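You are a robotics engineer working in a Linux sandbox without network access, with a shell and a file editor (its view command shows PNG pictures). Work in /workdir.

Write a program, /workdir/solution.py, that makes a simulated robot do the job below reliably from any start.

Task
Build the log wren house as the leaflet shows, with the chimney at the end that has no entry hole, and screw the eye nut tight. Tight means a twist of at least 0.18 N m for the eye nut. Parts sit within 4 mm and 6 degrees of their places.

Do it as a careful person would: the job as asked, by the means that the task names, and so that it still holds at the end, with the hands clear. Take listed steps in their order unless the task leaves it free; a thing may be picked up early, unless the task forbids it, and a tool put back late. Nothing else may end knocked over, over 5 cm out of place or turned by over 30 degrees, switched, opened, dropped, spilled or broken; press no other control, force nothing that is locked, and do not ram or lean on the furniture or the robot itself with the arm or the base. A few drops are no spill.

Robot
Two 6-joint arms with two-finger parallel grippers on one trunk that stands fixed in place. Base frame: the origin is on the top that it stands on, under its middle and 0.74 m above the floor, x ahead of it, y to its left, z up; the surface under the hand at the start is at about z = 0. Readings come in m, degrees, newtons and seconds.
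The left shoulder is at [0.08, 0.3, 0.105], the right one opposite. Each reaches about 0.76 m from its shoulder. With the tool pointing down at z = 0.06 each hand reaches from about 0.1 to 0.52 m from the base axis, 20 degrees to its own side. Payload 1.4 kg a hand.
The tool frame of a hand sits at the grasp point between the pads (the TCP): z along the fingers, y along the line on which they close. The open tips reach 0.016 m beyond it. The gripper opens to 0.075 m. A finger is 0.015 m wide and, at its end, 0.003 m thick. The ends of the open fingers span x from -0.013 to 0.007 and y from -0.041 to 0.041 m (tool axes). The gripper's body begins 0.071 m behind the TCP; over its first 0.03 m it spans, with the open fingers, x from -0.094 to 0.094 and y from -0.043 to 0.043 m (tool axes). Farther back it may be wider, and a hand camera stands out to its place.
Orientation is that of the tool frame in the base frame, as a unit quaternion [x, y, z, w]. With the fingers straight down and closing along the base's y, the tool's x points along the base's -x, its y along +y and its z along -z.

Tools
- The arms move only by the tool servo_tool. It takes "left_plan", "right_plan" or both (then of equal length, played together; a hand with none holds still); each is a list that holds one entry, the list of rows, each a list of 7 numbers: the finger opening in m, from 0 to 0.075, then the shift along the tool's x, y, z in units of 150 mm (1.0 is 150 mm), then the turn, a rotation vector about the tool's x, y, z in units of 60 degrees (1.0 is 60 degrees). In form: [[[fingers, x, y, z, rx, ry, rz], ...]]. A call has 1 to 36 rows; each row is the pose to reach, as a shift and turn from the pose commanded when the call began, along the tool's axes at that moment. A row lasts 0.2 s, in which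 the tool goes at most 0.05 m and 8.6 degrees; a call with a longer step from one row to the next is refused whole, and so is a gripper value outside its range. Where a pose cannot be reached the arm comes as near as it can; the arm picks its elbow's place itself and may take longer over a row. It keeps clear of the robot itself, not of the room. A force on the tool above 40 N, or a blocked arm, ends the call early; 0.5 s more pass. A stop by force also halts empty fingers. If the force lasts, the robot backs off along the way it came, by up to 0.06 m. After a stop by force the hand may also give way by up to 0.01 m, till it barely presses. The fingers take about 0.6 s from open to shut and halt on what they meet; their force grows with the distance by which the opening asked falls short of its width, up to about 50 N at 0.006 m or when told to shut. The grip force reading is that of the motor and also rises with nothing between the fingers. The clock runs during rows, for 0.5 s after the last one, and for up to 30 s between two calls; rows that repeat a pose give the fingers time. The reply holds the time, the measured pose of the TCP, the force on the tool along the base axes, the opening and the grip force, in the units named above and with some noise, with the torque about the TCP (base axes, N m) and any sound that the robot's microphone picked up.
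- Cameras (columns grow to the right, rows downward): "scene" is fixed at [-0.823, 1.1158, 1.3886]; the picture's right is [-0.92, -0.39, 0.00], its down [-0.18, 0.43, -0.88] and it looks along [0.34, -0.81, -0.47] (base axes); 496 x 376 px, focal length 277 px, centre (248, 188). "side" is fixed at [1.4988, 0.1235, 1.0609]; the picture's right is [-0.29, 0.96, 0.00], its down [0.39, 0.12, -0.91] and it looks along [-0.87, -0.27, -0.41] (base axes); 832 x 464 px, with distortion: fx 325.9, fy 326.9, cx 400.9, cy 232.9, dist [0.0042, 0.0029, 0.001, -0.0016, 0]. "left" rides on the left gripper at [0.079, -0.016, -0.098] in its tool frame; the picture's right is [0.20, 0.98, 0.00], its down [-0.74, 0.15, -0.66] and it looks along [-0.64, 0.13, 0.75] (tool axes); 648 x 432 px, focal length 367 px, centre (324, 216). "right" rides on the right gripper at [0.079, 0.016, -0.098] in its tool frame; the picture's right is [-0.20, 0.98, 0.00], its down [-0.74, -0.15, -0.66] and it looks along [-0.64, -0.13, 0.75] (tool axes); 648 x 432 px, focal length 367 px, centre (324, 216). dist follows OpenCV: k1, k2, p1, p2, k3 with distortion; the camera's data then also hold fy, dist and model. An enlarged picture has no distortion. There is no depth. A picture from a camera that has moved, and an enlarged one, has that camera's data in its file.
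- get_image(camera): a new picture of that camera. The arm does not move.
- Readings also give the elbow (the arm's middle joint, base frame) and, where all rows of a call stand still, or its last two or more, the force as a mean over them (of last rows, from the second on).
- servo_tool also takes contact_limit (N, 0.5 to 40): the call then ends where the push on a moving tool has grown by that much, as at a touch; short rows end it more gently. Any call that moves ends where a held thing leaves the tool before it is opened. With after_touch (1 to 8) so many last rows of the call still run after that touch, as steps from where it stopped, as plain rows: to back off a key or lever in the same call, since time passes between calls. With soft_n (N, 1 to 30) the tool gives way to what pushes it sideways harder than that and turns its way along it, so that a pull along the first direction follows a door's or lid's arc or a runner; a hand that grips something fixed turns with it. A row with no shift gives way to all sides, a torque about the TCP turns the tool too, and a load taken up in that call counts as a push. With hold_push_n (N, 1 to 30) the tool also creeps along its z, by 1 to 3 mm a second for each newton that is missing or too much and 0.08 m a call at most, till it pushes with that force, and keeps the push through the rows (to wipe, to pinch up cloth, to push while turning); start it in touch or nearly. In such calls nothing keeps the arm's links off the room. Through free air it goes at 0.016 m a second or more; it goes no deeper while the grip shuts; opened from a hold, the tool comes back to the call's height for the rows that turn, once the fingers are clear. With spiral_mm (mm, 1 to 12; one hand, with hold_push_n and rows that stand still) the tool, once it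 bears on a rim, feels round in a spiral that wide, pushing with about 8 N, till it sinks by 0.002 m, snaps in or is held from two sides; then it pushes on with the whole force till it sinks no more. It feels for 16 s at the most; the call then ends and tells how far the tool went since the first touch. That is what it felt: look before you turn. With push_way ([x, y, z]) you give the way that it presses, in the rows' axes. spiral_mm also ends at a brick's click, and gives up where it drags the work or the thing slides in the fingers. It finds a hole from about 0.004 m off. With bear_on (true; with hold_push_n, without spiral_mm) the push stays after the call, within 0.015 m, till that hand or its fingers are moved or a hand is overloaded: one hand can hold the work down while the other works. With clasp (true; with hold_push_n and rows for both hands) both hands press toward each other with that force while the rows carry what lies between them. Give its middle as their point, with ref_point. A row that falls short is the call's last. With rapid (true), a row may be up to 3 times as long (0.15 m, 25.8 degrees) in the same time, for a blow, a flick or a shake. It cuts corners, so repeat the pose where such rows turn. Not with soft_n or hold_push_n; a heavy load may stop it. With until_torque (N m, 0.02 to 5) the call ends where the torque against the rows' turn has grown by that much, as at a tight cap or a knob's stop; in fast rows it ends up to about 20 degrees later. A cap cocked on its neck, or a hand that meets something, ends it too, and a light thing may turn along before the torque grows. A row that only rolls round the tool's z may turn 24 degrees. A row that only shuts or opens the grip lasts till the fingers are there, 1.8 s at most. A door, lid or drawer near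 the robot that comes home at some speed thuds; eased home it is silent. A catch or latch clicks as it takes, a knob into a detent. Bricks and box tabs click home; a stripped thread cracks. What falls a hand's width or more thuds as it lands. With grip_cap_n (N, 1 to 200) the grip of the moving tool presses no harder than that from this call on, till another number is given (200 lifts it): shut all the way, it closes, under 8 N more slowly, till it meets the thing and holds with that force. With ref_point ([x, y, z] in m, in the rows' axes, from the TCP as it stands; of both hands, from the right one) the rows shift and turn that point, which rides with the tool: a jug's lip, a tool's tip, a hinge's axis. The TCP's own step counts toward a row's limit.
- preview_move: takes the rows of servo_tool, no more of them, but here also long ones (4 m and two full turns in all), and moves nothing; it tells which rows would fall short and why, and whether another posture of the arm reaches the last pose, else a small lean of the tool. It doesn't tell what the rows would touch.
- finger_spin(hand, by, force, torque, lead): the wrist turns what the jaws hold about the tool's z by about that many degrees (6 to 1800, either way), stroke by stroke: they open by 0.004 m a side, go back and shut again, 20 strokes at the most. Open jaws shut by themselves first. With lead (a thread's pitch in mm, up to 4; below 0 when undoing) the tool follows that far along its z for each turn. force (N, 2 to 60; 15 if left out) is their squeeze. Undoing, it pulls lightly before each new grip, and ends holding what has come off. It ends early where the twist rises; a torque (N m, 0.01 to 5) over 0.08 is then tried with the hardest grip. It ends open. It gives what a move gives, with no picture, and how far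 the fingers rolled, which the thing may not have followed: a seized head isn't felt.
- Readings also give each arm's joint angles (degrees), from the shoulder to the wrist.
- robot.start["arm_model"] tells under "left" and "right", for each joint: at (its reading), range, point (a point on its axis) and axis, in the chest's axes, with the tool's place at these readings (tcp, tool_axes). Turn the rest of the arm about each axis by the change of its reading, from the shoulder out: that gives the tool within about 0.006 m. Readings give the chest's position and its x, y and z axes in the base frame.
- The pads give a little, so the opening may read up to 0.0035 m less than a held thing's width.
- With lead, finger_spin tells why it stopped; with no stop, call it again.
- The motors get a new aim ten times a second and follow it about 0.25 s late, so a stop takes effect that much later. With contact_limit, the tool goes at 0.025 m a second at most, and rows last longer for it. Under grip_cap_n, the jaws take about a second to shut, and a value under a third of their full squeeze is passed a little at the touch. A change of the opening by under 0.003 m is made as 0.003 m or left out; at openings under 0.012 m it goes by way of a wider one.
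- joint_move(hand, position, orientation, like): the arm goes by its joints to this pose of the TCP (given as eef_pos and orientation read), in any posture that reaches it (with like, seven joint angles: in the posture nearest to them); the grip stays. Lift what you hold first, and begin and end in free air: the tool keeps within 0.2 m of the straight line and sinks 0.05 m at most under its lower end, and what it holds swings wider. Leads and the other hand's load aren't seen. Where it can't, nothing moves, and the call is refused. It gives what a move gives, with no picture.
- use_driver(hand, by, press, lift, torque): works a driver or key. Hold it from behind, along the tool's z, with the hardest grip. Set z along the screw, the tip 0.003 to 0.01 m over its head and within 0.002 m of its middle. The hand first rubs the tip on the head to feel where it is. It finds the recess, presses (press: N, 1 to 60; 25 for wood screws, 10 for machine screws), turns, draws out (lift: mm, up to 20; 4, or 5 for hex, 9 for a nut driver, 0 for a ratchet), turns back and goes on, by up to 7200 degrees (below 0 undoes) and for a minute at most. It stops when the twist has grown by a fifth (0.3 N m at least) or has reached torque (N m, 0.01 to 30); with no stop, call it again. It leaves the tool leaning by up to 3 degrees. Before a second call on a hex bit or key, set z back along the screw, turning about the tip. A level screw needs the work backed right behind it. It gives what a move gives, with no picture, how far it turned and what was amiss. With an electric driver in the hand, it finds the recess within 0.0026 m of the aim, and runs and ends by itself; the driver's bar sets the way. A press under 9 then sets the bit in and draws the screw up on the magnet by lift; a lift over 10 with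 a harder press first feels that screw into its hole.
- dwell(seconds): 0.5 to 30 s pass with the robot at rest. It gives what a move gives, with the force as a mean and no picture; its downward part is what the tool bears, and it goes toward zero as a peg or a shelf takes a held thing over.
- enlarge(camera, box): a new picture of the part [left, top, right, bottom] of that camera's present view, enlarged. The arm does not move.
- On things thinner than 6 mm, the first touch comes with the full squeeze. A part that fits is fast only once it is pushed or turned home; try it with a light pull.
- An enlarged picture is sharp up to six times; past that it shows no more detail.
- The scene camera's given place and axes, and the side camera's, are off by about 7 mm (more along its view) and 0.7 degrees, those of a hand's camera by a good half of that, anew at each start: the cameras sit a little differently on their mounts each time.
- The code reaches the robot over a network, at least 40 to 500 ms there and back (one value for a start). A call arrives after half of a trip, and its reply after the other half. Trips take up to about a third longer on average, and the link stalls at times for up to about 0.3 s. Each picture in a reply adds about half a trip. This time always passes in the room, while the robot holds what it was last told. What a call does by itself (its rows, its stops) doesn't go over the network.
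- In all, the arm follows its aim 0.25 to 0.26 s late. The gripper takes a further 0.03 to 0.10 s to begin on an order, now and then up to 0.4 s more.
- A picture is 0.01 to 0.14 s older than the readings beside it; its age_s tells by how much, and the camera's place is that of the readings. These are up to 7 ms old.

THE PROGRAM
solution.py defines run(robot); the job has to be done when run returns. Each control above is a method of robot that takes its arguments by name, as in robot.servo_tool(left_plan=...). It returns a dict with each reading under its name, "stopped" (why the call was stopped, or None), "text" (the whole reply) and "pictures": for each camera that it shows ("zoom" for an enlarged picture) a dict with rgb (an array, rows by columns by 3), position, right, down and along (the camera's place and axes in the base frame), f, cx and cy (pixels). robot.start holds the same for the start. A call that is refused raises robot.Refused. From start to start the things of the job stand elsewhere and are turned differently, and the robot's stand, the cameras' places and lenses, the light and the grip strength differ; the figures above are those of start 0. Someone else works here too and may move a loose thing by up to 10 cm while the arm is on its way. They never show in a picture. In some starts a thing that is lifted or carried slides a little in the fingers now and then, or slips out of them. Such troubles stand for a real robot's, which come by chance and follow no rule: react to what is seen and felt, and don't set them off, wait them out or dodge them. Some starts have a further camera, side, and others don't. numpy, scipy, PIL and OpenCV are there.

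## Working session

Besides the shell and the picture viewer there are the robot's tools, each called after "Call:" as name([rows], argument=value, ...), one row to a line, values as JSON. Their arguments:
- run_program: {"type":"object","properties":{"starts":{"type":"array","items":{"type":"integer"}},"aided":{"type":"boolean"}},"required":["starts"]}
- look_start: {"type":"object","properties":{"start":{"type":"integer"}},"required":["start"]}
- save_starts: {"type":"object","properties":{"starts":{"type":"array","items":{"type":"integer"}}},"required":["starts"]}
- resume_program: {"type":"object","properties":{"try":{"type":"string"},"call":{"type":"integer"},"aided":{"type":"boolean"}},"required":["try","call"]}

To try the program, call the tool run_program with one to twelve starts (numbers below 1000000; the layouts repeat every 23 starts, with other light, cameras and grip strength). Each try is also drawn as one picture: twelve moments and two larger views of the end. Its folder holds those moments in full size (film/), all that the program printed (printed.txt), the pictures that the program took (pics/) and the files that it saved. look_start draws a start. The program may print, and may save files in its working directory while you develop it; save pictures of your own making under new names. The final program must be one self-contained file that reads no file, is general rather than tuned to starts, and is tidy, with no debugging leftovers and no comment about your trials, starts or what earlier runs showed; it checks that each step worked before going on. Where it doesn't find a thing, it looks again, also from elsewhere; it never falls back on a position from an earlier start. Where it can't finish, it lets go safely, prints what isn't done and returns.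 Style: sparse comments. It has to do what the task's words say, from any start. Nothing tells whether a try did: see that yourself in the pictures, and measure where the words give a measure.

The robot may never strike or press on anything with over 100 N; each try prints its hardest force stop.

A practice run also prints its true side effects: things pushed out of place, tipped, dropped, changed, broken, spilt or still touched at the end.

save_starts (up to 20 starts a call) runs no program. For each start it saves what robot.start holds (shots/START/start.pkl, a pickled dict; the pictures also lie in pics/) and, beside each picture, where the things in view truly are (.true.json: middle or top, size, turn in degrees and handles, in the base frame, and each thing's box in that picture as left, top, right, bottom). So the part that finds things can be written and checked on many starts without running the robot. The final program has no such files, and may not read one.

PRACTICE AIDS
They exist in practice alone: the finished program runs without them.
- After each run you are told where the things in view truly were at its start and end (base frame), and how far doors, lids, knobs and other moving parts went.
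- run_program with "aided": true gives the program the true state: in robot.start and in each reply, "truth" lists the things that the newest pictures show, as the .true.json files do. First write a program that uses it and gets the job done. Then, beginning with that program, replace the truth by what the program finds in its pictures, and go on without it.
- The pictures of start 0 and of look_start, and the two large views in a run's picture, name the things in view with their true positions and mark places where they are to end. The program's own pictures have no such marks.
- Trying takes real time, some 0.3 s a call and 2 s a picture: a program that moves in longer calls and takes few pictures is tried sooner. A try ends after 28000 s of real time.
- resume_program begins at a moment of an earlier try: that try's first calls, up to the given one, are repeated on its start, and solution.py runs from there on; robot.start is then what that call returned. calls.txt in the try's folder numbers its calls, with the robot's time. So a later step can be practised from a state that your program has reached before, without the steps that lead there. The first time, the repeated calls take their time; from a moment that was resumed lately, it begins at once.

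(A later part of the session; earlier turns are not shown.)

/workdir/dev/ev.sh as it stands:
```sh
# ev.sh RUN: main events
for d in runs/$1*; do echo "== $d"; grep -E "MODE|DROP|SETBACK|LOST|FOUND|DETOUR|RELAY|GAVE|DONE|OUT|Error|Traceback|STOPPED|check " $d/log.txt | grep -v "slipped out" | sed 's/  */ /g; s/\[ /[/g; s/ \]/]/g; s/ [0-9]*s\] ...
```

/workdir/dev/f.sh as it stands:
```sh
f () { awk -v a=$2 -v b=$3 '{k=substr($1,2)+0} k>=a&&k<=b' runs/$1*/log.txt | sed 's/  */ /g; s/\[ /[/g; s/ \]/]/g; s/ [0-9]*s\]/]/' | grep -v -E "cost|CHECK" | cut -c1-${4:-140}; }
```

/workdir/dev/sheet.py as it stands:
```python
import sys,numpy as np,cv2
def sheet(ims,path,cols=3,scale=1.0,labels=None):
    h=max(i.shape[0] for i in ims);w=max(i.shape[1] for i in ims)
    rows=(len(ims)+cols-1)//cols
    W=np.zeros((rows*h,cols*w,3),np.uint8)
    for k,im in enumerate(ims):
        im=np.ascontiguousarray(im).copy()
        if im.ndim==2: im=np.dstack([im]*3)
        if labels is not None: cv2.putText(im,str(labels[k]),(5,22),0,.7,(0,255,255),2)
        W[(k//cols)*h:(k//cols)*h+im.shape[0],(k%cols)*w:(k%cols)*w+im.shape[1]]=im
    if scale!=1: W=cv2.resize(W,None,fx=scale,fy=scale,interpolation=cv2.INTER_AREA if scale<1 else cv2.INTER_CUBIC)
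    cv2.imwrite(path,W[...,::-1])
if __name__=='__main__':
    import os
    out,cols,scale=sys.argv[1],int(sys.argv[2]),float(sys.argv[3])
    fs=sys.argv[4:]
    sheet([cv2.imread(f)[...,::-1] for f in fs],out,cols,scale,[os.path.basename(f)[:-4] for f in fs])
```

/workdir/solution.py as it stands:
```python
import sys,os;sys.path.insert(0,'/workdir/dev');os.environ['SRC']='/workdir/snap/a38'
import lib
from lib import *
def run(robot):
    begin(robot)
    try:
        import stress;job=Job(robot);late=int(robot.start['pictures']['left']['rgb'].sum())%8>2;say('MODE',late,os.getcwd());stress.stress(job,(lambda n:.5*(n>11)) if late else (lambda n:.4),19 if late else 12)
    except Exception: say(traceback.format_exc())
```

```bash
cd /workdir; cat src/b_shapes.py; cat src/d_detect.py
```

```text
# ---------------------------------------------------------------- shapes of the parts

class Shape:
    """Convex pieces and marked lines (mm), sampled along their edges."""

    def __init__(self, pieces, marks=(), step=2.0):
        self.pieces = [np.array(p, float) * MM for p in pieces]
        self.planes, edges = [], []
        for k, V in enumerate(self.pieces):
            hull = ConvexHull(V)
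            eq = hull.equations
            self.planes.append(eq[np.unique(eq.round(5) + 0.0, axis=0, return_index=True)[1]])
            for i, corners in enumerate(hull.simplices):
                for n, j in enumerate(hull.neighbors[i]):
                    if j > i and eq[i, :3] @ eq[j, :3] < 0.99999:
                        edges.append((*V[np.delete(corners, n)], eq[i, :3], eq[j, :3], k))
        for line, normal in marks:
            line = np.array(line, float) * MM
            edges += [(a, b, unit(normal), unit(normal), -1) for a, b in zip(line, line[1:])]
        a, b, n1, n2, owner = map(np.array, zip(*edges))
        count = np.ceil(norm(b - a) / (step * MM) - 1e-6).astype(int)
        e = np.repeat(np.arange(len(a)), count)
        t = np.concatenate([(np.arange(n) + 0.5) / n for n in count])
        points = a[e] + t[:, None] * (b - a)[e]
        keep = np.ones(len(e), bool)
        for k, planes in enumerate(self.planes):
            buried = (points @ planes[:, :3].T + planes[:, 3]).max(1) < 2e-5
            keep &= ~buried | (owner[e] == k) | (owner[e] < 0)
        e = e[keep]
        self.points, self.along, self.n1, self.n2 = points[keep], unit(b - a)[e], n1[e], n2[e]
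        self.crease = ((n1 * n2).sum(1) < 0.55)[e] | (owner[e] < 0)
        self.length = (norm(b - a) / count)[e]
        self.corners = np.vstack(self.pieces)
        self.low, self.high = self.corners.min(0), self.corners.max(0)
        self.middle = (self.low + self.high) / 2
        self.radius, self.long = norm(self.corners - self.middle).max(), np.eye(3)[np.argmax(self.high - self.low)]
        self.balls = self.points[np.unique((self.points / (9 * MM)).round(), axis=0, return_index=True)[1]]
        self.bounds = np.c_[np.r_[np.eye(3), -np.eye(3)], np.r_[-self.high, self.low]]
        random = np.random.default_rng(0)
        run = np.cumsum(self.length * (self.points[:, 2] < 0.08))
        some = np.searchsorted(run, (np.arange(64) + random.random(64)) / 64 * run[-1])
        self.centres = np.array([p.mean(0) for p in self.pieces])
        centres = self.centres[np.maximum(owner[e][some], 0)]
        skin, outward = self.points[some], unit(self.n1 + self.n2)[some]
        core = skin - 1.2 * MM * outward + (centres - skin) * 0.7 * random.random((64, 1)) ** 3
        self.probes = np.r_[core, skin + 7 * MM * outward]

    def outlined(self, sight, i=slice(None)):
        """Which edge points show as lines from these directions."""
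        f1, f2 = (sight * self.n1[i]).sum(-1), (sight * self.n2[i]).sum(-1)
        return (f1 * f2 < 0) | (self.crease[i] & (np.minimum(f1, f2) > 0.12))

    def distance(self, points, within):
        """Lower bound of each point's distance, tight for those within the given ones; negative inside."""
        d = np.abs(points - self.middle) - (self.high - self.low) / 2
        d = norm(np.maximum(d, 0)) + np.minimum(d.max(-1), 0)
        near = d < within
        if near.any():
            exact = np.min([(points[near] @ p[:, :3].T + p[:, 3]).max(-1) for p in self.planes], axis=0)
            d[near] = np.maximum(d[near], exact)
        return d


def box(x, y, z):
    spans = [(-v / 2, v / 2) if np.isscalar(v) else v for v in (x, y, z)]
    return np.array(list(itertools.product(*spans)), float)


def circle(radius, n=16):
    t = np.arange(n + 1) * 2 * math.pi / n
    return radius * np.c_[np.cos(t), np.sin(t)]


def prism(outline, axis, *levels):
    return np.vstack([np.insert(np.array(outline, float), axis, v, axis=1) for v in levels])


def lathe(*rings):
    return np.vstack([prism(circle(r)[:-1], 2, z) for r, z in rings])


def square(side):
    return side / 2 * np.array([(-1, -1), (1, -1), (1, 1), (-1, 1), (-1, -1)])


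DIM = dict(
    log_l=80, log_w=10.35, log_h=10.55, log_e=2.42, notch_c=55, notch_w=22.5, floor=5.35,
    base_x=84.65, base_y=84.55, base_z=14.9, sill_z=16.6, sill_c=55, rod_r=2.8, rod_z=180, washer=8,
    cleat_l=59.4, cleat_w=13.7, cleat_z=7.5, cleat_x=85.9, cleat_y=85.9,
    gable_l=79.6, gable_t=10.25, eave=12.4, apex=68.25, gable_n=5.5, gable_c=55, gable_w=22.5,
    peg_s=59.2, peg_r=3.05, peg_l=11.2, entry_z=30.7, entry_r=13.9,
    roof_l=90, roof_w=52.55, roof_t=5.6, handle_l=79.4, handle_w=13.5, handle_z=21.5, handle_y=0,
    hole_c=55.1, hole_y=0, hole_r=3.9,
    ridge_l=92.7, ridge_w=20.6, ridge_h=19.1, ridge_v=12.6, ridge_f=18.3, ridge_r=3.7, stub_x=58, stub_w=9.7,
    stub_z=31, chimney_w=24.3, chimney_h=33.3, flue=11.2,
    collar_r=10.5, collar_h=10.9, ring_z=26.45, ring_r=13.45, wire=3.1,
    fz0=14, fz1=-12.4, fz2=-38, fz3=-54.6, fx0=6.3, fx4=6.6, fb0=-4.3, fb1=-30.3, fb2=-50, fi0=-0.4, fi4=3.6,
    fo0=2.9, fo1=7.5, fo2=18.1, fo3=25)


def log_pieces(d, bottom=None):
    def outline(z):
        y = d["log_w"] * np.maximum(1 - np.abs(z / d["log_h"]) ** d["log_e"], 0) ** (1 / d["log_e"])
        return np.r_[np.c_[y, z], np.c_[-y, z]]
    half = np.r_[0.45 * d["floor"], d["floor"], d["log_h"] * np.array([0.68, 0.82, 0.92, 0.98, 1.0])]
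    z = np.r_[0.0, half, -half] if bottom is None else np.r_[half, bottom]
    full, band = outline(z), outline(z[np.abs(z) <= d["floor"]])
    inner, outer = d["notch_c"] - d["notch_w"] / 2, d["notch_c"] + d["notch_w"] / 2
    pieces, marks, w = [prism(full, 0, -inner, inner)], [], outline(half[1:2])[0, 0]
    for s in (1, -1):
        pieces += [prism(band, 0, s * inner, s * outer), prism(full, 0, s * outer, s * d["log_l"])]
        for x, up in itertools.product((inner, outer), (1, -1) if bottom is None else (1,)):
            marks.append(([(s * x, -w, up * d["floor"]), (s * x, w, up * d["floor"])], EZ * up))
    return pieces, marks


def base_pieces(d):
    pieces = [box(2 * d["base_x"], 2 * d["base_y"], (0, d["base_z"])),
              lathe((d["rod_r"], d["base_z"]), (d["rod_r"], d["rod_z"] - 1.5), (d["rod_r"] - 1, d["rod_z"]))]
    marks = [(prism(circle(d["washer"]), 2, d["base_z"] + 1), EZ)]
    for s in (1, -1):
        at = np.array([0, s * d["sill_c"], d["sill_z"]])
        sill, lines = log_pieces(d, bottom=d["base_z"] - d["sill_z"])
        pieces += [p + at for p in sill]
        marks += [(line + at, normal) for line, normal in lines]
    return pieces, marks


def plate_pieces(d):
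    return base_pieces(d)[0][:1] + cleat_pieces(d)[0], []


def cleat_pieces(d):
    out, z = np.array([0, d["cleat_w"]]), (0, d["cleat_z"])
    return [p for s in (1, -1) for p in (box(s * (d["cleat_x"] + out), d["cleat_l"], z),
                                         box(d["cleat_l"], s * (d["cleat_y"] + out), z))], []


def gable_pieces(d, entry):
    end, n, t = d["gable_l"], d["gable_n"], d["gable_t"]
    inner, outer = d["gable_c"] - d["gable_w"] / 2, d["gable_c"] + d["gable_w"] / 2
    slope = math.atan2(d["apex"] - d["eave"], end)
    pieces = [prism([(-end, n), (end, n), (end, d["eave"]), (0, d["apex"]), (-end, d["eave"])], 1, -t, t),
              box(2 * inner, 2 * t, (0, n))]
    marks = []
    for s in (1, -1):
        peg = lathe((d["peg_r"], 0), (d["peg_r"], d["peg_l"] - 0.8), (d["peg_r"] - 0.8, d["peg_l"]))
        pieces += [box((s * outer, s * end), 2 * t, (0, n)),
                   (peg + EX * s * d["peg_s"]) @ rot(EY * s * slope).T + EZ * d["apex"]]
        if entry:
            marks.append((prism(circle(d["entry_r"], 24) + (0, d["entry_z"]), 1, s * t), EY * s))
    return pieces, marks


def roof_pieces(d):
    w, z = d["handle_w"] / 2, d["handle_z"]
    section = np.array([(s * y, h) for s in (1, -1) for y, h in ((w, d["roof_t"]), (w, z - 2), (w - 2, z))])
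    handle = prism(section + (d["handle_y"], 0), 0, -d["handle_l"] / 2, d["handle_l"] / 2)
    holes = [(prism(circle(d["hole_r"]) + (s * d["hole_c"], d["hole_y"]), 2, d["roof_t"]), EZ) for s in (1, -1)]
    return [box(2 * d["roof_l"], 2 * d["roof_w"], (0, d["roof_t"])), handle], holes


def ridge_pieces(d):
    w, h = d["ridge_w"], d["ridge_h"]
    halves = [prism([(0, d["ridge_v"]), (s * d["ridge_f"], 0), (s * w, 0), (s * w, h), (0, h)],
                    0, -d["ridge_l"], d["ridge_l"]) for s in (1, -1)]
    stub = box(d["stub_w"], d["stub_w"], (h, d["stub_z"])) + EX * d["stub_x"]
    return halves + [stub], [(prism(circle(d["ridge_r"]), 2, h), EZ)]


def chimney_pieces(d):
    w, h = d["chimney_w"], d["chimney_h"]
    return [box(w, w, (0, h))], [(prism(square(d["flue"]), 2, z), EZ * s) for z, s in ((0, -1), (h, 1))]


def nut_pieces(d):
    r, h = d["collar_r"], d["collar_h"]
    wire = circle(d["wire"], 12)[:-1]
    hoops = [np.c_[c * (d["ring_r"] + wire[:, 0]), wire[:, 1], d["ring_z"] + s * (d["ring_r"] + wire[:, 0])]
             for c, s in circle(1)]
    collar = lathe((r - 0.8, 0), (r, 0.8), (r, h - 0.8), (r - 0.8, h))
    return [collar] + [np.r_[a, b] for a, b in zip(hoops, hoops[1:])], [(prism(circle(3.3), 2, 0), -EZ)]


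def finger_pieces(d, side):
    def section(z, back, outer):
        t = (d["fz0"] - z) / 78
        front, inner = d["fx0"] + t * (d["fx4"] - d["fx0"]), d["fi0"] + t * (d["fi4"] - d["fi0"])
        return box((back, front), (side * inner, side * outer), (z, z))
    levels = [section(d["fz0"], d["fb0"], d["fo0"]), section(d["fz1"], d["fb1"], d["fo1"]),
              section(d["fz2"], d["fb2"], d["fo2"]), section(d["fz3"], -94, d["fo3"]), section(-62, -94, d["fo3"])]
    return [np.r_[a, b] for a, b in zip(levels, levels[1:])], []


def robot_pieces(d):
    mast = [lathe((24, 0), (24, 700)), lathe((58, 0), (58, 22))]
    return mast + [box((-40, 48), (s * 205, s * 395), (0, 5)) + EX * 60 for s in (1, -1)], []


def leaflet_pieces(d, back):
    return [prism([(0, 0), (back, 0), (160, 261), (160, 262)], 1, -210, 210)], []


def unseen_pieces(d):
    """Where things may stand before the table has been looked at."""
    return [box((0, 750), 940, (0, 60)), box((260, 360), 100, (0, 185)), box((570, 800), 600, (0, 270))], []


BUILD = dict(leaflet=lambda d: leaflet_pieces(d, 1), easel=lambda d: leaflet_pieces(d, 300),
             board=lambda d: (roof_pieces(d)[0][:1], []), unseen=unseen_pieces, palm=lambda d: ([box((-95, 10), 128, (-86, -61))], []), stand=robot_pieces,
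             finger1=lambda d: finger_pieces(d, 1), finger2=lambda d: finger_pieces(d, -1),
             log=log_pieces, base=base_pieces, plate=plate_pieces, cleats=cleat_pieces, roof=roof_pieces, ridge=ridge_pieces,
             plain=lambda d: gable_pieces(d, False), entry=lambda d: gable_pieces(d, True),
             chimney=chimney_pieces, nut=nut_pieces, site=lambda d: ([box(186, 194, (-10, 170))], []))
SHAPES = {kind: Shape(*build(DIM), step=1.0 if kind in ("nut", "chimney") else 2.0)
          for kind, build in BUILD.items()}


def finger_balls():
    balls = []
    for z in (14.2, 10, 5, 0, -6, -12, -19, -27, -37, -50):
        back, inner, outer = (np.interp(z, (-55, -38, -12, 14), v) for v in (
            (-94, -52, -30.5, -4.5), (3, 2, 1, 0), (25, 18, 7.5, 3)))
        r = (outer - inner) / 2 + 0.3
        count = int((7 - back) / max(5, 1.6 * r)) + 1
        balls += [(x, (inner + outer) / 2, z, r) for x in np.linspace(back + r, 7 - r, count)]
    return np.array(balls) * MM


FINGER_BALLS = finger_balls()
PALM_BALLS = np.array([(x, y, -74, 14) for x in np.linspace(-84, -3, 6) for y in (-31, -10, 10, 31)]) * MM
WRIST_BALLS = np.array([(-44, 0, z, 31) for z in (-100, -130, -160, -185)] + [(-80, 0, -95, 19), (85, -16, -108, 17)]
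                       + [(x, -0.15 * x - 3, 0.1 * x - 118, 7) for x in range(-8, 70, 12)]) * MM


def hand_balls(opening):
    finger = FINGER_BALLS + (0, opening / 2, 0, 0)
    return np.r_[finger, finger * (1, -1, 1, 1), PALM_BALLS]


def guard_gap(side, T, points):
    """How far the hand is from where the robot's own guard halts it before the trunk, a shoulder or its upper arm."""
    shoulder, elbow = points[:, 1], points[:, 2]
    fixed = np.array([(0, 0, 50), (0, 0, 90), (60, -300 * side, 50), (60, -300 * side, 105)]) * MM
    core = [shoulder - 0.05 * EZ] + [shoulder + t * (elbow - shoulder) for t in (0, 0.15, 0.3, 0.45)]
    core = (np.stack(np.broadcast_arrays(*core, *fixed), 1) - T[:, None, :3, 3]) @ T[:, :3, :3] / MM
    boxes = ((-81, -61, -200), (5, 61, -47)), ((-5, -43, -60), (5, 43, 11))
    gaps = [norm(core - np.clip(core, *b)) for b in boxes] + [norm(core - (81, -16 * side, -108)) - 17]
    return (np.min(gaps, axis=0) - (50, 54, 53, 45, 50, 57, 42, 66, 75)).min(1) * MM


def arm_balls(side, T, points, axes):
    """Centres and radii of balls that cover an arm behind its fingers."""
    shoulder, elbow, wrist, hand = (points[..., k, :] for k in (1, 2, 3, 4))
    motor = hand + 0.062 * axes[..., 4, :]
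    links = [(motor, 0.04), (motor + 0.3 * (wrist - hand), 0.042), (wrist, 0.043), (elbow, 0.06)]
    links += [(elbow + t * (wrist - elbow), 0.044) for t in (0.2, 0.4, 0.6, 0.8)]
    links += [(shoulder + t * (elbow - shoulder), 0.05) for t in (0.3, 0.55, 0.8)]
    centres = np.concatenate([put(T, WRIST_BALLS[:, :3] * (1, side, 1)), np.stack([c for c, _ in links], -2)], -2)
    return centres, np.r_[WRIST_BALLS[:, 3], [r for _, r in links]]


# ---------------------------------------------------------------- finding parts by colour and outline

COLOUR = dict(base="wood", cleats="wood", log="wood", ridge="wood", plain="red", entry="red", roof="green", nut="brass",
              chimney="stone", leaflet="paper")
# Roll and pitch (degrees) with which each kind can lie on the table; the usual one first.
RESTS = dict(log=[(0, 0), (90, 0)], plain=[(0, 0), (90, 0)], entry=[(0, 0), (90, 0)], roof=[(0, 0), (161, 0)],
             ridge=[(0, 0), (90, 0), (180, -4.5)], chimney=[(0, 0), (90, 0)], nut=[(103, 0), (0, 0)], leaflet=[(0, 0)])
TWINS = dict(log=[EX * math.pi / 2], ridge=[EZ * math.pi])


def ramp(x, low, high):
    return np.clip((x - low) / (high - low), 0, 1)


def chroma(rgb):
    """Redness, yellowness and brightness as logarithms."""
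    mix = np.array([[1, 0, 0.3], [-1, 1, 0.5], [0, -1, 0.2]], np.float32)
    return np.log(cv2.GaussianBlur(rgb.astype(np.float32), (0, 0), 0.9) + 3) @ mix


def ground(view, pixels, height=0.0):
    """Where the sight lines of pixels meet a level plane."""
    C = view.camera()[0]
    rays = np.insert((pixels - view.centre) / view.f, 2, 1, axis=-1) @ C[:3, :3].T
    return C[:3, 3] + rays * ((C[2, 3] - height) / np.maximum(-rays[..., 2], 0.05))[..., None]


class Table:
    """The table's colour in each camera, and its extent."""

    def __init__(self, views):
        self.low, self.high = np.array([-0.06, -0.4]), np.array([0.78, 0.4])
        self.colours = {side: self.colour([v for v in views if v.side == side]) for side in (1, -1)}

    def uncovered(self, view, stride=4):
        """The pixels in which the table shows, with whatever lies on it."""
        size = view.size // stride
        points = ground(view, (np.mgrid[:size[0], :size[1]].T.reshape(-1, 2) + 0.5) * stride - 0.5)
        free = ((points[:, :2] > self.low) & (points[:, :2] < self.high)).all(1)
        free[free] = ~Blockers(view, []).hide(points[free])
        free = cv2.resize(free.reshape(size[::-1]).astype(np.float32), tuple(view.size.tolist()))
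        return (cv2.erode(free, np.ones((5, 5))) > 0.7) & (view.rgb.max(2) > 14)

    def colour(self, views):
        samples = np.concatenate([chroma(v.rgb)[self.uncovered(v) & (np.abs(v.rgb[..., 0] - 168.0) < 78)][::7]
                                  for v in views])
        hue = samples[:, 0] - 0.55 * samples[:, 1]
        counts, bins = np.histogram(hue[samples[:, 1] > np.percentile(samples[:, 1], 20)], 100, (-0.5, 0.5))
        mode = bins[np.convolve(counts, np.hanning(9), "same").argmax()]
        return np.median(samples[np.abs(hue - mode) < 0.04], axis=0)

    def find_sides(self, views):
        """Its sides are where the brightness falls most on the way out."""
        ys = np.arange(0.36, 0.56, 0.002)
        for side, bound in ((1, self.high), (-1, self.low)):
            points, falls = np.stack(np.meshgrid(np.arange(0.15, 0.75, 0.01), side * ys, 0.0), -1)[:, :, 0], 0
            for view in views:
                uv = view.project(view.camera()[0], points)[0]
                seen = view.within(uv)
                seen[seen] = ~Blockers(view, []).hide(points[seen])
                bright = np.log(view.sample(uv)[..., 1] + 3.0)
                falls += (np.clip(bright[:-3] - bright[3:], -0.4, 0.4) * (seen[:-3] & seen[3:])).sum(1)
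            bound[1] = side * (ys[falls.argmax()] - 2 * MM)

    def sides(self, y):
        """Distance to the nearer side."""
        return np.minimum(y - self.low[1], self.high[1] - y)

    def shows(self, view, colour):
        """From 1 where the colour shows on the table to -1 where another does; 0 where the table is hidden."""
        free = self.uncovered(view)
        return ((2 * likeness(view.rgb, self.colours[view.side], colour, free) - 1) * free).astype(np.float32)


def likeness(rgb, table, colour, free):
    """How much each pixel has a part's colour, from 0 to 1."""
    red, yellow, bright = np.moveaxis(chroma(rgb) - table, 2, 0)
    hue = red - 0.55 * yellow
    if colour == "wood":
        return ramp(hue, 0.035, 0.105) * ramp(cv2.dilate(hue, np.ones((5, 5))), 0.55, 0.4)
    if colour == "red":
        return ramp(hue, 0.28, 0.42)
    if colour == "green":
        return ramp(red, -0.22, -0.36) * ramp(hue, -0.1, -0.2) * ramp(rgb[..., 0] * 1.0, 235, 215)
    if colour == "brass":
        return cv2.dilate(ramp(yellow - 1.5 * hue, 0.3, 0.55) * ramp(hue, 0.03, -0.03) * ramp(yellow, 0.1, 0.25), np.ones((3, 3)))
    if colour == "paper":
        return ramp(yellow, -0.13, -0.23)
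    around = np.where(free, bright, np.median(np.r_[bright[free], 0]))
    around = cv2.medianBlur(((around + 3) * 50).clip(0, 255).astype(np.uint8), 121) / 50 - 3
    return ramp(around - bright - 2.5 * yellow, 0.4, 0.7) * ramp(yellow, 0, -0.08) * ramp(np.abs(hue), 0.16, 0.08)


def resting(kind, roll, pitch):
    """The pose in which a part lies with its middle over the origin."""
    shape, T = SHAPES[kind], turn(EY * pitch * DEG) @ turn(EX * roll * DEG)
    return shift(*-put(T, shape.middle)[:2], -put(T, shape.corners)[:, 2].min()) @ T


class Clues:
    """Where some views show a colour that no known body accounts for."""

    def __init__(self, views, table, bodies, colour):
        self.views, self.colour, self.maps = views, colour, [table.shows(v, colour) for v in views]
        self.explain(*bodies)

    def explain(self, *bodies):
        """A known body may hide the sought one, and its own colour tells nothing."""
        for (view, field), body in itertools.product(zip(self.views, self.maps), bodies):
            C, covered = view.camera()[0], np.zeros(field.shape, np.uint8)
            for piece in body.shape.pieces:
                uv = view.project(C, put(body.state(view.stances)[0], piece))[0]
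                if uv.min() > -5e3:
                    outline = cv2.convexHull(uv.round().astype(np.int32))
                    cv2.fillConvexPoly(covered, outline, 1)
                    cv2.polylines(covered, [outline], True, 1, 4)
            alike = body.kind == "leaflet" or self.colour in (COLOUR[body.kind], "paper", "stone")
            field[covered > 0] = np.maximum(field[covered > 0], 0) * (not alike)

    def weigh(self, shape, poses):
        """Evidence for each pose: the colour on the shape, less that just round it."""
        points, total = put(poses, shape.probes).astype(np.float32), np.zeros(len(poses))
        for view, field in zip(self.views, self.maps):
            uv = view.project(view.camera()[0].astype(np.float32), points)[0].astype(np.float32)
            on, off = np.split(cv2.remap(field, uv, None, cv2.INTER_LINEAR), 2, axis=1)
            total += on.mean(1) - 0.7 * np.maximum(off, 0).mean(1)
        return total

    def climb(self, shape, poses, freedom, sizes, random, keep=40):
        """Improves the best of the poses by random shifts and turns in the given freedoms; gives them, best first."""
        for size in sizes:
            poses = poses[np.argsort(-self.weigh(shape, poses))[:keep]]
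            steps = random.normal(size=(len(poses), 12, 6)) * freedom * size * MM
            steps[:, 0] = 0
            R = Rotation.from_rotvec(steps[..., 3:].reshape(-1, 3) / shape.radius).as_matrix().reshape(-1, 12, 3, 3)
            middle = put(poses, shape.middle)[:, None]
            tries = frame(R, middle + steps[..., :3] - (R @ middle[..., None])[..., 0]) @ poses[:, None]
            best = self.weigh(shape, tries.reshape(-1, 4, 4)).reshape(-1, 12).argmax(1)
            poses, keep = tries[np.arange(len(poses)), best], max(6, int(keep * 0.7))
        return poses[np.argsort(-self.weigh(shape, poses))]

    def guess(self, kind, rest, random, tried, count=1200):
        """The likeliest pose of a part that lies in the given way, away from the tried ones; None without a trace."""
        shape, lying = SHAPES["board" if kind == "roof" else kind], resting(kind, *rest)
        inner = put(lying, np.split(shape.probes, 2)[0])
        spots = [ground(v, np.argwhere(cv2.erode(field, np.ones((3, 3))) > 0.4)[::3, ::-1], inner[:, 2].mean())
                 for v, field in zip(self.views, self.maps)]
        cells = np.unique((np.concatenate(spots)[:, :2] / (6 * MM)).round(), axis=0) * 6 * MM
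        for T in tried if shape.radius < 0.05 else ():
            cells = cells[norm(cells - put(T, shape.middle)[:2]) > 35 * MM]
        if not len(cells):
            return None
        at, anchors = random.choice(cells, count), 0.7 * random.choice(inner, count) * (1, 1, 0)
        poses = flat(*at.T, random.uniform(-1, 1, count) * (0.3 if kind == "leaflet" else math.pi)) @ frame(t=-anchors) @ lying
        sizes = np.array([10, 8, 6, 4, 3, 2, 1.2]) * min(1.0, shape.radius / 0.06)
        poses = self.climb(shape, poses, (1, 1, 0, 0, 0, 1), sizes, random)
        T = next((T for T in poses if all(gap(T, other)[0] > 12 * MM for other in tried)), poses[0])
        note("log", "  guess", kind, rest, self.weigh(shape, T[None])[0], T[:3, 3] * 1e3)
        return T if self.weigh(shape, T[None])[0] > 0.12 else None


def relief(bodies, points):
    """Height of the bodies' top surface over points of the table."""
    height = np.zeros(len(points))
    for body in bodies:
        T, shape = inv(body.pose), body.shape
        near = np.flatnonzero(norm((points - put(body.pose, shape.middle))[:, :2]) < shape.radius)
        for planes in shape.planes:
            up = planes[:, :3] @ T[:3, 2] + 1e-9
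            z = -(put(T, points[near]) @ planes[:, :3].T + planes[:, 3]) / up
            top, bottom = z[:, up > 0].min(1), z[:, up < 0].max(1)
            height[near] = np.maximum(height[near], top * (top > bottom))
    return height


class Heap(Clues):
    """Clues to a part that has come down on others: its colour, lines that no known body has, and what can bear it."""
    WAYS, CELL, CELLS = 8, 2.5 * MM, 280

    def __init__(self, views, table, bodies, kind, spot, random):
        super().__init__(views, table, bodies, COLOUR[kind])
        self.kind, self.shape, self.spot, self.random = kind, SHAPES[kind], spot[:2], random
        self.lines = [self.strange_lines(view, table, bodies) for view in views]
        self.points = random.choice(self.shape.balls, 60)
        self.corner = self.spot - self.CELL * self.CELLS / 2
        grid = np.insert(self.corner + np.indices((self.CELLS,) * 2).reshape(2, -1).T * self.CELL, 2, 0, axis=1)
        # The second relief leaves out what may overhang the part.
        self.reliefs = [relief(some, grid) for some in (bodies, [b for b in bodies if b.pose[2, 3] < 0.015])]
        self.reliefs = np.reshape(self.reliefs, (2, self.CELLS, self.CELLS))

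    def strange_lines(self, view, table, bodies):
        """For each direction, how near each pixel is to such a line, less what is usual round it."""
        colour = tones(cv2.GaussianBlur(view.rgb.astype(np.float32), (0, 0), 0.8))
        gx, gy = (cv2.Sobel(colour, cv2.CV_32F, *order, scale=125) for order in ((1, 0), (0, 1)))
        found = cv2.Canny(gx.astype(np.int16), gy.astype(np.int16), 20, 40, L2gradient=True) * table.uncovered(view)
        along = 0.5 * np.arctan2(2 * (gx * gy).sum(2), (gx * gx - gy * gy).sum(2)) + math.pi / 2
        blockers, maps = Blockers(view, bodies), []
        for e in (Edges(view, body, blockers, 0, limit=2000) for body in bodies):
            dashes = e.uv[:, None] + e.tangent[:, None] * ((-3,), (3,))
            cv2.polylines(found, dashes.round().astype(np.int32), False, 0, 4)
        for way in np.arange(self.WAYS) * math.pi / self.WAYS:
            free = (found == 0) | (np.abs(wrap(along - way, math.pi)) > 16 * DEG)
            near = np.exp(-0.5 * (cv2.distanceTransform(free.astype(np.uint8), cv2.DIST_L2, 3) / 3.5) ** 2)
            maps.append(near - cv2.blur(near, (41, 41)))
        return np.array(maps)

    def sunk(self, poses, level):
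        """How far each pose is too low to rest on a relief."""
        p = put(poses, self.points)
        cells = np.clip(((p[..., :2] - self.corner) / self.CELL + 0.5).astype(int), 0, self.CELLS - 1)
        return (self.reliefs[level, cells[..., 0], cells[..., 1]] - p[..., 2]).max(1)

    def weigh(self, shape, poses):
        total = 0.4 * super().weigh(SHAPES["board"] if self.kind == "roof" else shape, poses)
        total -= 30 * np.clip(np.minimum(*np.abs([self.sunk(poses, 0), self.sunk(poses, 1)])) - 4 * MM, 0, 15 * MM)
        some = np.arange(len(shape.points))[::len(shape.points) // 250 + 1]
        for view, lines in zip(self.views, self.lines):
            T = inv(view.camera()[0]) @ poses
            n, i = np.nonzero(shape.outlined(unit(-T[:, None, :3, 3] @ T[:, :3, :3] - shape.middle), some))
            points, along = ((T[n, :3, :3] @ v[some[i], :, None])[..., 0] for v in (shape.points, shape.along))
            uv, local = view.project(np.eye(4), points + T[n, :3, 3])
            dx, dy = (along[:, :2] * local[:, 2:] - local[:, :2] * along[:, 2:]).T
            way = np.round(np.arctan2(dy, dx) / math.pi * self.WAYS).astype(int) % self.WAYS
            u, v = np.clip(uv.round().astype(int), 0, view.size - 1).T
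            total += np.bincount(n, lines[way, v, u] * view.within(uv)) / np.bincount(n)
        return total

    def dropped(self, count):
        """Random poses round the spot, each tilted until the part rests as low as it can."""
        rests, random, middle = RESTS[self.kind], self.random, self.shape.middle
        level, at = (random.random((count, 1)) < 0.15) * 1, self.spot + random.normal(size=(count, 2)) * 0.07
        at = np.insert(at, 2, 0, axis=1)
        lying = [resting(self.kind, s * roll, pitch)[:3, :3] for roll, pitch in rests[:1] + rests for s in (1, -1)]
        R = about(2, random.uniform(0, 2 * math.pi, count)) @ random.choice(lying, count)
        z = self.sunk(frame(R, at - R @ middle), level)
        for step, across in itertools.product(np.array([32, 20, 12, 7, 4, 2]) * DEG, (90, 0)):
            axis = unit(R @ self.shape.long * (1, 1, 0) + 1e-6 * EX) @ about(2, across * DEG)
            for tilted in [Rotation.from_rotvec(axis * s * step).as_matrix() @ R for s in (1, -1)]:
                lower = self.sunk(frame(tilted, at - tilted @ middle), level)
                R, z = np.where((lower < z)[:, None, None], tilted, R), np.minimum(lower, z)
        return frame(R, at + z[:, None] * EZ - R @ middle)

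    def guesses(self):
        """A few likely poses of the part, unlike each other."""
        found, corners = [], self.shape.corners
        for T in self.climb(self.shape, self.dropped(8000), 1, (5, 4, 3, 3, 2, 2, 1.2), self.random, 100):
            if all(norm(put(T, corners) - put(other, corners)).max() > 12 * MM for other in found):
                found.append(T)
        return found[:4]
```

```bash
cd /workdir; source dev/f.sh; f 038_start75 320 372 190
```

```text
[323] fit roof 0.79 d=[0.99 -1.22 -0.03] [0.09 -0.04 -0.3] log 0.75 d=[0.34 -0.47 0.05] [0.01 -0.03 1.16] |
[327] grip log 20.10 [0.1 0.07 0.44]
[329] settle log [0.69 0.69 0.59 0.69 0.52 0.53 0.67 0.46 0.55 0.41 0.45 0.41 0.45 0.39 0.4 0.69 0.6 0.69 0.59 0.69 0.6 0.7 0.58 0.69 0.6 0.7 0.57 0.37 0.49 0.69 0.6 0.38 0.4 0.69 0.54 0.44 
[329] regard 0.69 [0.91 0.02 0.87] [0.07 -0.13 -0.25]
[329] fit log 0.69 d=[0. 0. 0.] [0. 0. 0.] |
[335] fit log 0.41 d=[1.34 -0.88 1.18] [-0.18 1.09 -0.42] | marks 0.56 [-0.25 -0.09 -0.01 0.07 0.05 0.09] [-0.01 -0.03 -0.02 0.01 0.04 0.03]
[335] settle log [0.45 0.5 0.42 0.52 0.71 0.36 0.37 0.34 0.4 0.35 0.38 0.36 0.33 0.38 0.43 0.43 0.4 0.34 0.39 0.44 0.41 0.71 0.48 0.45 0.63 0.71 0.47 0.36 0.37 0.37 0.35 0.4 0.38 0.35 0.36 0
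[335] regard 0.71 [-2.27 0.53 -5.31] [0.26 5.42 0.5]
[335] fit log 0.71 d=[0. 0. 0.] [0. 0. 0.] |
[335] fit log 0.72 d=[-0.06 -0. 0.09] [0.11 -0.05 -0.01] | marks 0.56 [-0.24 -0.07 -0.01 0.06 0.02 0.08] [0.05 -0.01 -0.02 -0.02 0.03 0.03]
[336] rehearse [-0.51 -0.03 6.87] [-0.05 0.19 0.07] [0.01 0.04 -0.01 0.09 -0.15 -0.15] [0. 0.]
[337] peck [3.14 1.93 2.74] [0.12 -1.45 0.48] [-0.06 -0.62 -0.39 0.34 1.4 -0.04]
[339] fit log 0.72 d=[-0.19 0.24 -0.18] [0.36 1.11 0.15] | marks 0.46 [-0.52 -0.27 -0.08 0.37 0.43 0.23] [0.14 0.1 0.17 0.02 0.42 -0.23]
[339] settle log [0.71 0.72 0.51 0.5 0.42 0.35 0.34 0.46 0.47 0.45 0.46 0.37 0.49 0.42 0.48 0.72 0.5 0.72 0.51 0.47 0.41 0.45 0.71 0.34 0.36 0.35 0.35 0.72 0.51 0.35 0.37 0.33 0.35 0.37 0.35
[339] regard 0.71 [-0.01 0.01 0.01] [0.21 0.01 -0.01]
[339] fit log 0.71 d=[0. 0. 0.] [0. 0. 0.] |
[339] misfit [1.2 3.3 4.93 1.22 1.85 3.71] [1. -0.63 0.76]
[342] fit log 0.73 d=[-0.44 -0.19 0.23] [0.11 0.27 -0.13] | marks 0.42 [-0.15 -0.05 0.07 0.22 0.07 0.11] [0.25 -0.04 0.03 0.11 0.11 -0.01]
[343] rehearse [-0.15 1. 7.55] [0.06 0.01 0.09] [0.05 -0.12 0.09 0.1 0.05 -0.03] [0. 0.]
[344] rehearse [-0.29 -0.29 7.77] [0.16 0.2 0.15] [-0. 0.14 -0.36 0.55 -0.02 -0.19] [-0.1 0.67]
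[345] peck [2.44 0.88 2.54] [0.18 -1.28 0.46] [-0.15 -0.53 -0.52 0.56 1.33 -0.12]
[347] fit log 0.72 d=[0.74 0.38 -0.6] [-0.01 0.87 0.22] | marks 0.42 [-0.67 -0.51 -0.06 0.88 0.33 0.43] [0.35 0.07 0.21 -0.05 0.54 -0.05]
[347] settle log [0.71 0.71 0.54 0.46 0.39 0.35 0.37 0.45 0.46 0.41 0.46 0.45 0.4 0.4 0.46 0.71 0.54 0.71 0.54 0.45 0.37 0.44 0.37 0.37 0.34 0.71 0.54 0.71 0.55 0.34 0.39 0.33 0.41 0.32 0.38
[347] regard 0.71 [-0.02 0.1 -0.04] [0.02 0.03 0.12]
[347] fit log 0.71 d=[0. 0. 0.] [0. 0. 0.] |
[347] misfit [0.85 1.52 5.29 0.85 1.61 4.25] [0.6 -0.54 -0.04]
[350] fit log 0.67 d=[-1.19 -0.47 0.66] [-0.03 0.05 -0.15] | marks 0.43 [-0.13 0.02 0.16 0.3 0.03 0.12] [0.32 -0.05 0.03 0.14 0.17 -0.06]
[350] settle log [0.67 0.68 0.54 0.49 0.45 0.36 0.35 0.43 0.42 0.44 0.47 0.43 0.43 0.4 0.39 0.39 0.36 0.43 0.65 0.49 0.53 0.39 0.37 0.45 0.5 0.4 0.38 0.33 0.35 0.47 0.54 0.31 0.37 0.36 0.37 
[350] regard 0.67 [0.07 -0.34 0.14] [0. -0.05 -0.26]
[350] fit log 0.67 d=[0. 0. 0.] [0. 0. 0.] |
[351] rehearse [-0.77 -0.47 7.7] [0.07 -0.01 -0.15] [-0.11 -0.16 0.1 0.07 0.02 0.07] [-0.1 0.67]
[352] peck [0.86 1.24 2.17] [0.49 -1. -0.43] [-0.16 -0.82 -0.23 0.5 0.9 0.79]
[354] fit log 0.73 d=[0.08 0.38 -0.83] [-0.24 0.85 0.2] | marks 0.43 [-0.65 -0.61 0.15 0.87 0.51 0.02] [0.49 -0.02 0.22 -0.03 0.49 -0.03]
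[354] misfit [-1.07 1.05 5.49 -1.07 1.68 4.42] [0.39 -0.56 -0.33]
[359] fit log 0.66 d=[0.95 -0.64 0.15] [0.03 -0.24 -0.67] | marks 0.41 [-0.1 -0.03 0.19 0.28 0.01 0.01] [0.13 0. 0.01 0. 0.12 0.]
[359] settle log [0.74 0.63]
[359] regard 0.74 [1.94 1.02 -0.6] [-0.15 0.07 0.28]
[359] fit log 0.74 d=[0. 0. 0.] [0. 0. 0.] |
[359] fit log 0.78 d=[-1.09 0.19 0.03] [0.1 0.13 0.5] | marks 0.44 [-0.08 -0.06 0.15 0.3 0.05 0.08] [0.29 0.02 0.01 -0.05 0.13 -0.11]
[360] rehearse [-0.66 0.32 7.34] [-0.11 0.1 0.21] [0.02 -0.21 0.18 0.11 -0.05 -0.27] [-0.1 0.67]
[361] peck [1.12 0.81 1.59] [-0.07 -0.81 0.31] [-0.07 -0.67 -0.33 0.55 0.75 -0.11]
[363] fit log 0.77 d=[-0.09 -0.07 -0.19] [-0.18 0.48 0.09] | marks 0.48 [-0.46 -0.49 0.14 0.5 0.36 0.18] [0.45 0.03 -0.07 0. 0.15 -0.]
[363] misfit [0.5 -0. 4.84 0.51 -0.7 3.48] [-0.22 -0.71 0.36]
[366] fit log 0.78 d=[-0.51 0.08 -0.01] [0.26 0.18 -0.01] | marks 0.40 [-0.09 -0.09 0.11 0.24 0.03 0.01] [0.32 0.05 -0.02 -0.07 0.12 -0.]
[367] rehearse [-1.13 -0.67 7.09] [0.16 0.09 -0.13] [-0.17 -0.02 0.02 0.19 0.02 -0.04] [-0.1 0.67]
[368] rehearse [0.37 1. 7.4] [0.1 0.13 0.26] [0.09 -0.04 -0.04 0.34 0.02 -0.2] [-0.55 0.4]
[369] rehearse [-0.65 -0.91 7.58] [0.01 0.07 0.07] [-0.17 -0. -0.1 0.29 0.05 -0.29] [-0.44 0.68]
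[370] peck [1.83 0.68 2.2] [-0.06 -0.98 0.37] [-0.16 -0.64 -0.44 0.59 0.94 -0.19]
[372] fit log 0.78 d=[-0.14 0.11 -0.33] [-0.29 0.78 0.49] | marks 0.49 [-0.39 -0.41 0.06 0.4 0.24 0.39] [0.38 0.09 -0. -0.09 0.23 -0.07]
[372] misfit [0.41 0.9 4.56 0.43 -0.74 3.66] [-0.17 -0.47 0.85]
```

```bash
cd /workdir; python dev/show.py 038_start75 335 339 342; cat dev/show.py; cat dev/mk.py; sed -n 1,80p dev/devhooks.py 2>/dev/null || ls dev
```

```text
from lib import *
run=sys.argv[1];ims=[];lab=[];raw='raw' in sys.argv
for k in sys.argv[2:]:
    if not k.isdigit():continue
    W,loose,marks,bodies=loadfit(run,k)
    for w in W[:4]:
        ims.append(w.rgb if raw else draw(w,[*loose,*marks],[b for b in bodies if b not in loose and b not in marks]));lab.append(k)
sheet(ims,'/workdir/v/a.png',3 if len(ims)>4 else 2,1 if len(ims)>4 else 1.3,lab)
"""mk.py NAME [body]: dev solution.py on a snapshot of src."""
import sys,shutil
name=sys.argv[1];shutil.rmtree(f'/workdir/snap/{name}',ignore_errors=True);shutil.copytree('/workdir/src',f'/workdir/snap/{name}')
body=sys.argv[2] if len(sys.argv)>2 else 'lib.run(robot)'
open('/workdir/solution.py','w').write(f'''import sys,os;sys.path.insert(0,'/workdir/dev');os.environ['SRC']='/workdir/snap/{name}'
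import lib
from lib import *
def run(robot):
    begin(robot)
    try:
        {body}
    except Exception: say(traceback.format_exc())
''')
__pycache__
boot.py
build.py
cal.py
cal1.pkl
cal1f.pkl
cal2.pkl
cal6.pkl
dimfit.py
ed.py
ev.sh
f.sh
fake.py
fitkin.py
gen2.py
genviews.py
genviews2.py
grip_views.pkl
guard.pkl
guard.py
guardfit.py
kin.py
kin0.py
layouts.py
lib.py
mech.py
mk.py
nut1.py
nut2.py
nut3.py
plane.py
plot.py
scene1.pkl
scenes.py
sfm.py
sheet.py
show.py
stress.py
sum.py
t1.py
t10.py
t11.py
t12.py
t13.py
t14.py
t15.py
t16.py
t17.py
t18.py
t19.py
t2.py
t20.py
t21.py
t22.py
t23.py
t24.py
t25.py
t26.py
t27.py
t28.py
t29.py
t3.py
t30.py
t31.py
t32.py
t33.py
t34.py
t35.py
t36.py
t37.py
t38.py
t39.py
t4.py
t40.py
t41.py
t42.py
t43.py
t44.py
t45.py
t46.py
t47.py
t48.py
t49.py
t5.py
t50.py
t51.py
t52.py
t53.py
t54.py
t55.py
t56.py
t6.py
t7.py
t8.py
t9.py
tele.py
truecam.py
views.pkl
```

View /workdir/v/a.png

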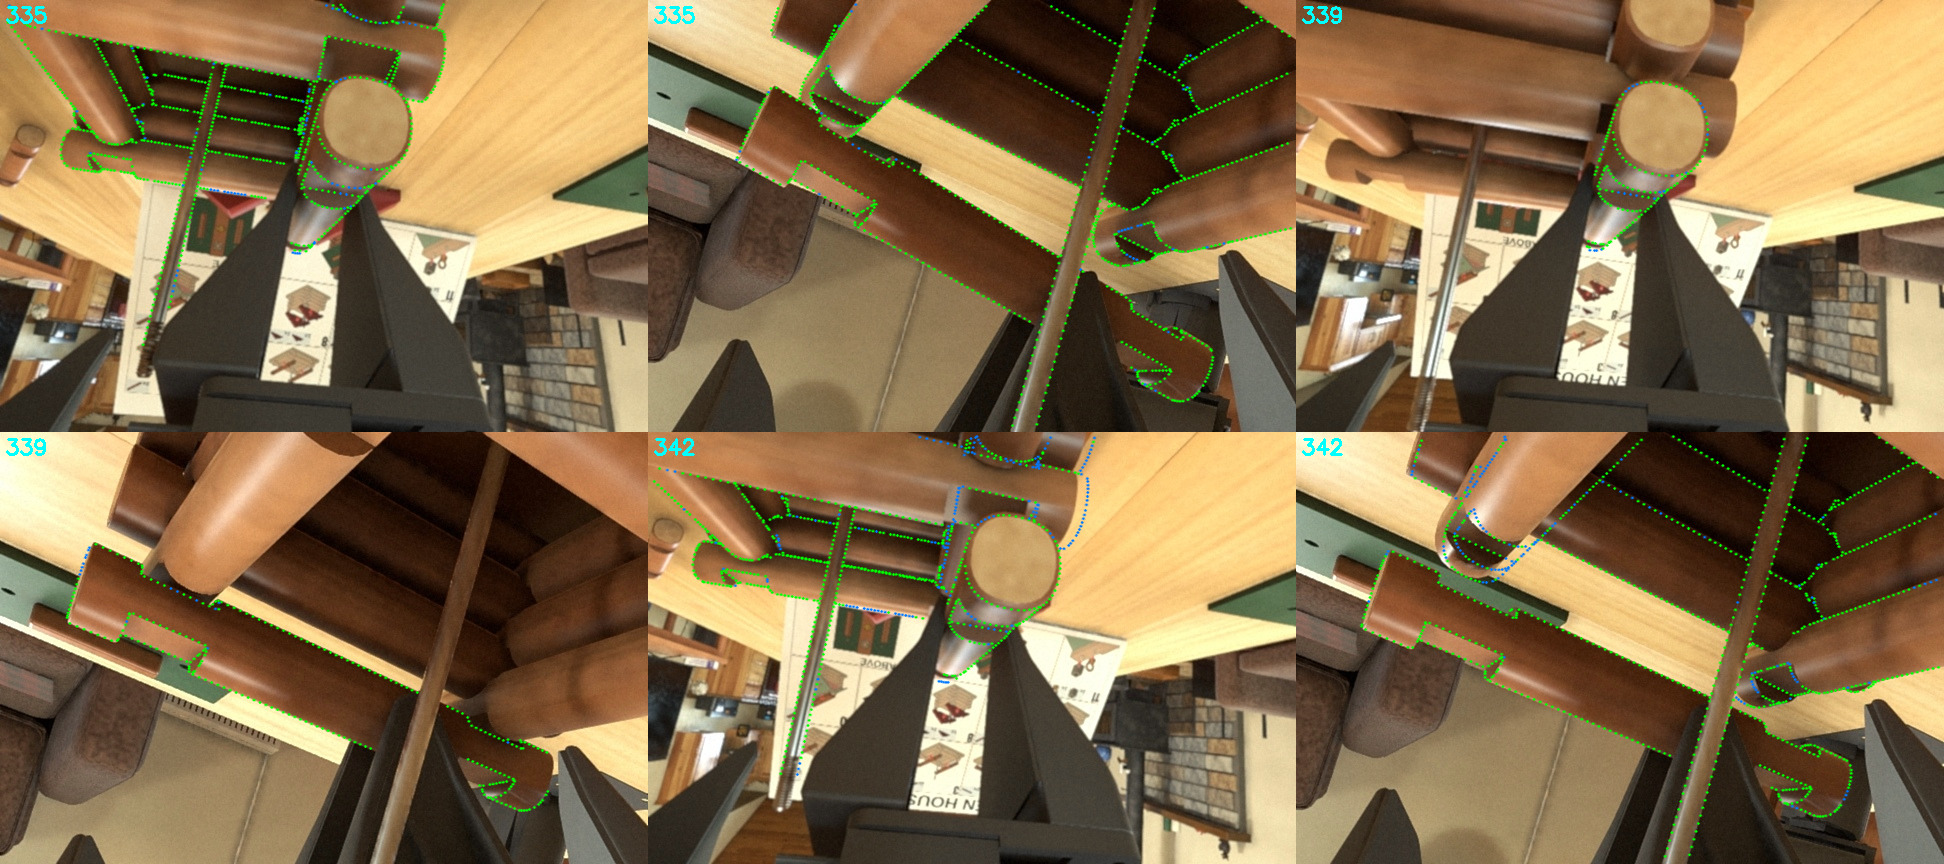

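```bash
cd /workdir; cat dev/lib.py; bash dev/ev.sh 038_start75 170 | head -70
```

```text
import os
os.environ['OMP_NUM_THREADS']=os.environ['OPENBLAS_NUM_THREADS']='1'
import glob,pickle,sys,time,copy,traceback
STATE=dict(calls=0,fits=0,log=None,clock=0,save=False)
def fmt(a):
    return ' '.join(f'{x:.2f}' if isinstance(x,(float,np.floating)) or (isinstance(x,np.ndarray) and x.ndim==0) else str(x) for x in a)
def say(*a):
    t=f"[{STATE['calls']} {STATE['clock']:.0f}s] "+fmt(a)
    if STATE['log']:print(t,file=STATE['log'],flush=True)
    else:print(t)
def note(what,*a):
    if what=='call':
        STATE['calls']+=1;STATE['clock']=a[2].get('clock',STATE['clock']);STATE['reply']=a[2] if 'clock' in a[2] else STATE.get('reply')
        if 'truth' in a[2]:STATE['truth']=a[2]['truth']
        if a[2].get('stopped'):say('STOPPED',a[0],a[2]['stopped'])
        for l in a[2].get('text','').split('\n'):
            if l and not l.startswith(('clock','left_','right_','chest','head pan','left joints','right joints','stops so far','stopped in row')) and 'clock' in a[2]:say('  TEXT',l[:200])
    elif what=='log':
        if not str(a[0]).startswith(('  guess','   settle','sight','fingers')) or STATE['calls']>45:say(*a)
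    elif what=='plan':
        job,b,arm,k,aim,meeting=a;G=HOLDS[b.kind].reaches[k];T=aim() if callable(aim) else aim;job.robot.shut=HOLDS[b.kind].widths[k]-.001
        if meeting:say('RELAY',b.kind,arm.name,meeting[1][:3,3]*1e3,rotvec(meeting[1])/DEG,meeting[0],HOLDS[b.kind].grasps[meeting[0]][:3,3]*1e3)
        say('PLAN' if callable(aim) else 'DETOUR',len(job.built),b.kind,b.pose[:3,3],arm.name,G[:3,3]*1e3,'lean',math.acos(-G[2,2])/DEG,'roll',math.asin(G[2,1])/DEG,T[:3,3]*1e3,arm.model.joints(T@HOLDS[b.kind].grasps[k])/DEG)
    elif what=='checkpoint':
        if STATE['save']:checkpoint(a[0])
    elif what=='search':
        if STATE['save']:dump((a[0],pack(a[1]),STATE.get('truth')),f"search{STATE['calls']}.pkl")
    elif what=='views':
        if STATE['save']:dump(a,'survey.pkl')
    elif what=='measure':
        rig,views,loose,marks,scores=a;STATE['fits']+=1;k=STATE['calls']
        say(' fit',*[f"{b.kind} {scores[b]:.2f} d={b.var.x[:3]*1e3} {b.var.x[3:]/DEG}" for b in loose[:2]],'|'+' '.join(f'{scores[b]:.2f}' for b in loose[2:]),*([f'marks {np.mean([scores[b] for b in marks]):.2f}']+[f'{views[0].stances[v.side].slack.x/DEG}' for v in views[:2]] if marks else []))
        if STATE['save']:
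            dump((pack(views),loose,marks,rig.bodies),f'fit{k}.pkl')
def pack(views):
    W=[]
    for v in views:
        w=copy.copy(v);w.rgb=cv2.imencode('.jpg',v.rgb,[cv2.IMWRITE_JPEG_QUALITY,96])[1];W.append(w)
    return W
def unpack(W):
    for w in W:w.rgb=cv2.imdecode(w.rgb,1)
    return W
for _f in sorted(glob.glob(os.environ.get('SRC','/workdir/src')+'/*.py')):
    exec(compile(open(_f).read(),_f,'exec'))
sys.path.insert(0,'/workdir/dev')
from sheet import sheet
np.set_printoptions(precision=2,suppress=True,linewidth=200)
class P(pickle.Pickler):
    def persistent_id(s,o):
        if isinstance(o,Shape):return next(k for k,v in SHAPES.items() if v is o)
        if o is STATE.get('robot',s) or type(o).__name__=='Fake':return 'robot'
        if getattr(o,'__name__','')=='<lambda>':return 'robot'
class U(pickle.Unpickler):
    def persistent_load(s,k):return STATE.get('robot') if k=='robot' else SHAPES[k]
def dump(o,f):
    with open(f,'wb') as h:P(h).dump(o)
def undump(f):return U(open(f,'rb')).load()
def loadfit(run,k):
    W,loose,marks,bodies=undump(glob.glob(f'/workdir/runs/{run}*')[0]+f'/fit{k}.pkl')
    for w in W:w.rgb=cv2.imdecode(w.rgb,1)
    return W,loose,marks,bodies
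def begin(robot):STATE.update(robot=robot,log=open('log.txt','w'),save=True)
def checkpoint(job):dump((job,STATE['calls']),f"ck{STATE['calls']}.pkl");say('CHECKPOINT cpu',time.process_time())
def restore(run,k):
    job,STATE['calls']=undump(glob.glob(f'/workdir/runs/{run}*')[0]+f'/ck{k}.pkl');return job
def draw(view,bodies,others=(),up=1,edges=None):
    im=cv2.resize(view.rgb,None,fx=up,fy=up,interpolation=cv2.INTER_CUBIC) if up!=1 else view.rgb.copy()
    bl=Blockers(view,[*bodies,*others])
    for b in bodies:
        e=Edges(view,b,bl,1.2*MM,limit=2000)
        if not e.count: continue
        a=e.agreement()
        for p,k in zip((e.uv+.5)*up-.5,a):
            cv2.circle(im,tuple(np.round(p*16).astype(int).tolist()),12,(0,255,0) if k>.3 else (0,120,255),-1,cv2.LINE_AA,4)
    return im
def readq(side,r):
    a=np.delete(r[('left','right')[side<0]+'_joint angles'],2)*DEG
    return np.array([-side*a[0],a[1],a[2],a[3],side*(a[4]-math.pi/2),-side*a[5]])
def known1(job):
    for s,x in pickle.load(open('/workdir/dev/cal1f.pkl','rb')).items():job.arms[s].model.var.x=x
    job.bodies=[Body(k,p) for k,p in pickle.load(open('/workdir/dev/scene1.pkl','rb'))[0]]
    job.fixtures.append(Body('leaflet',flat(.6028,.055,-3.7*DEG)))
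== runs/038_start75
[0] MODE True /workdir/runs/038_start75
[130] LOST log [379.32 -219.38 10.73]
[130] SETBACK a part is not where it was
[138] FOUND log False [433.47 -233.36 10.84] [-0.06 -0.07 -79.28]
[426] SETBACK the log would not go in
[428] SETBACK there is no room to lay the log down
[429] SETBACK there is no room to lay the log down
[430] SETBACK there is no room to lay the log down
[431] SETBACK there is no room to lay the log down
[432] SETBACK there is no room to lay the log down
[433] SETBACK there is no room to lay the log down
[434] SETBACK there is no room to lay the log down
[435] SETBACK there is no room to lay the log down
[436] SETBACK there is no room to lay the log down
[437] SETBACK there is no room to lay the log down
[437] GAVE UP there is no room to lay the log down
```

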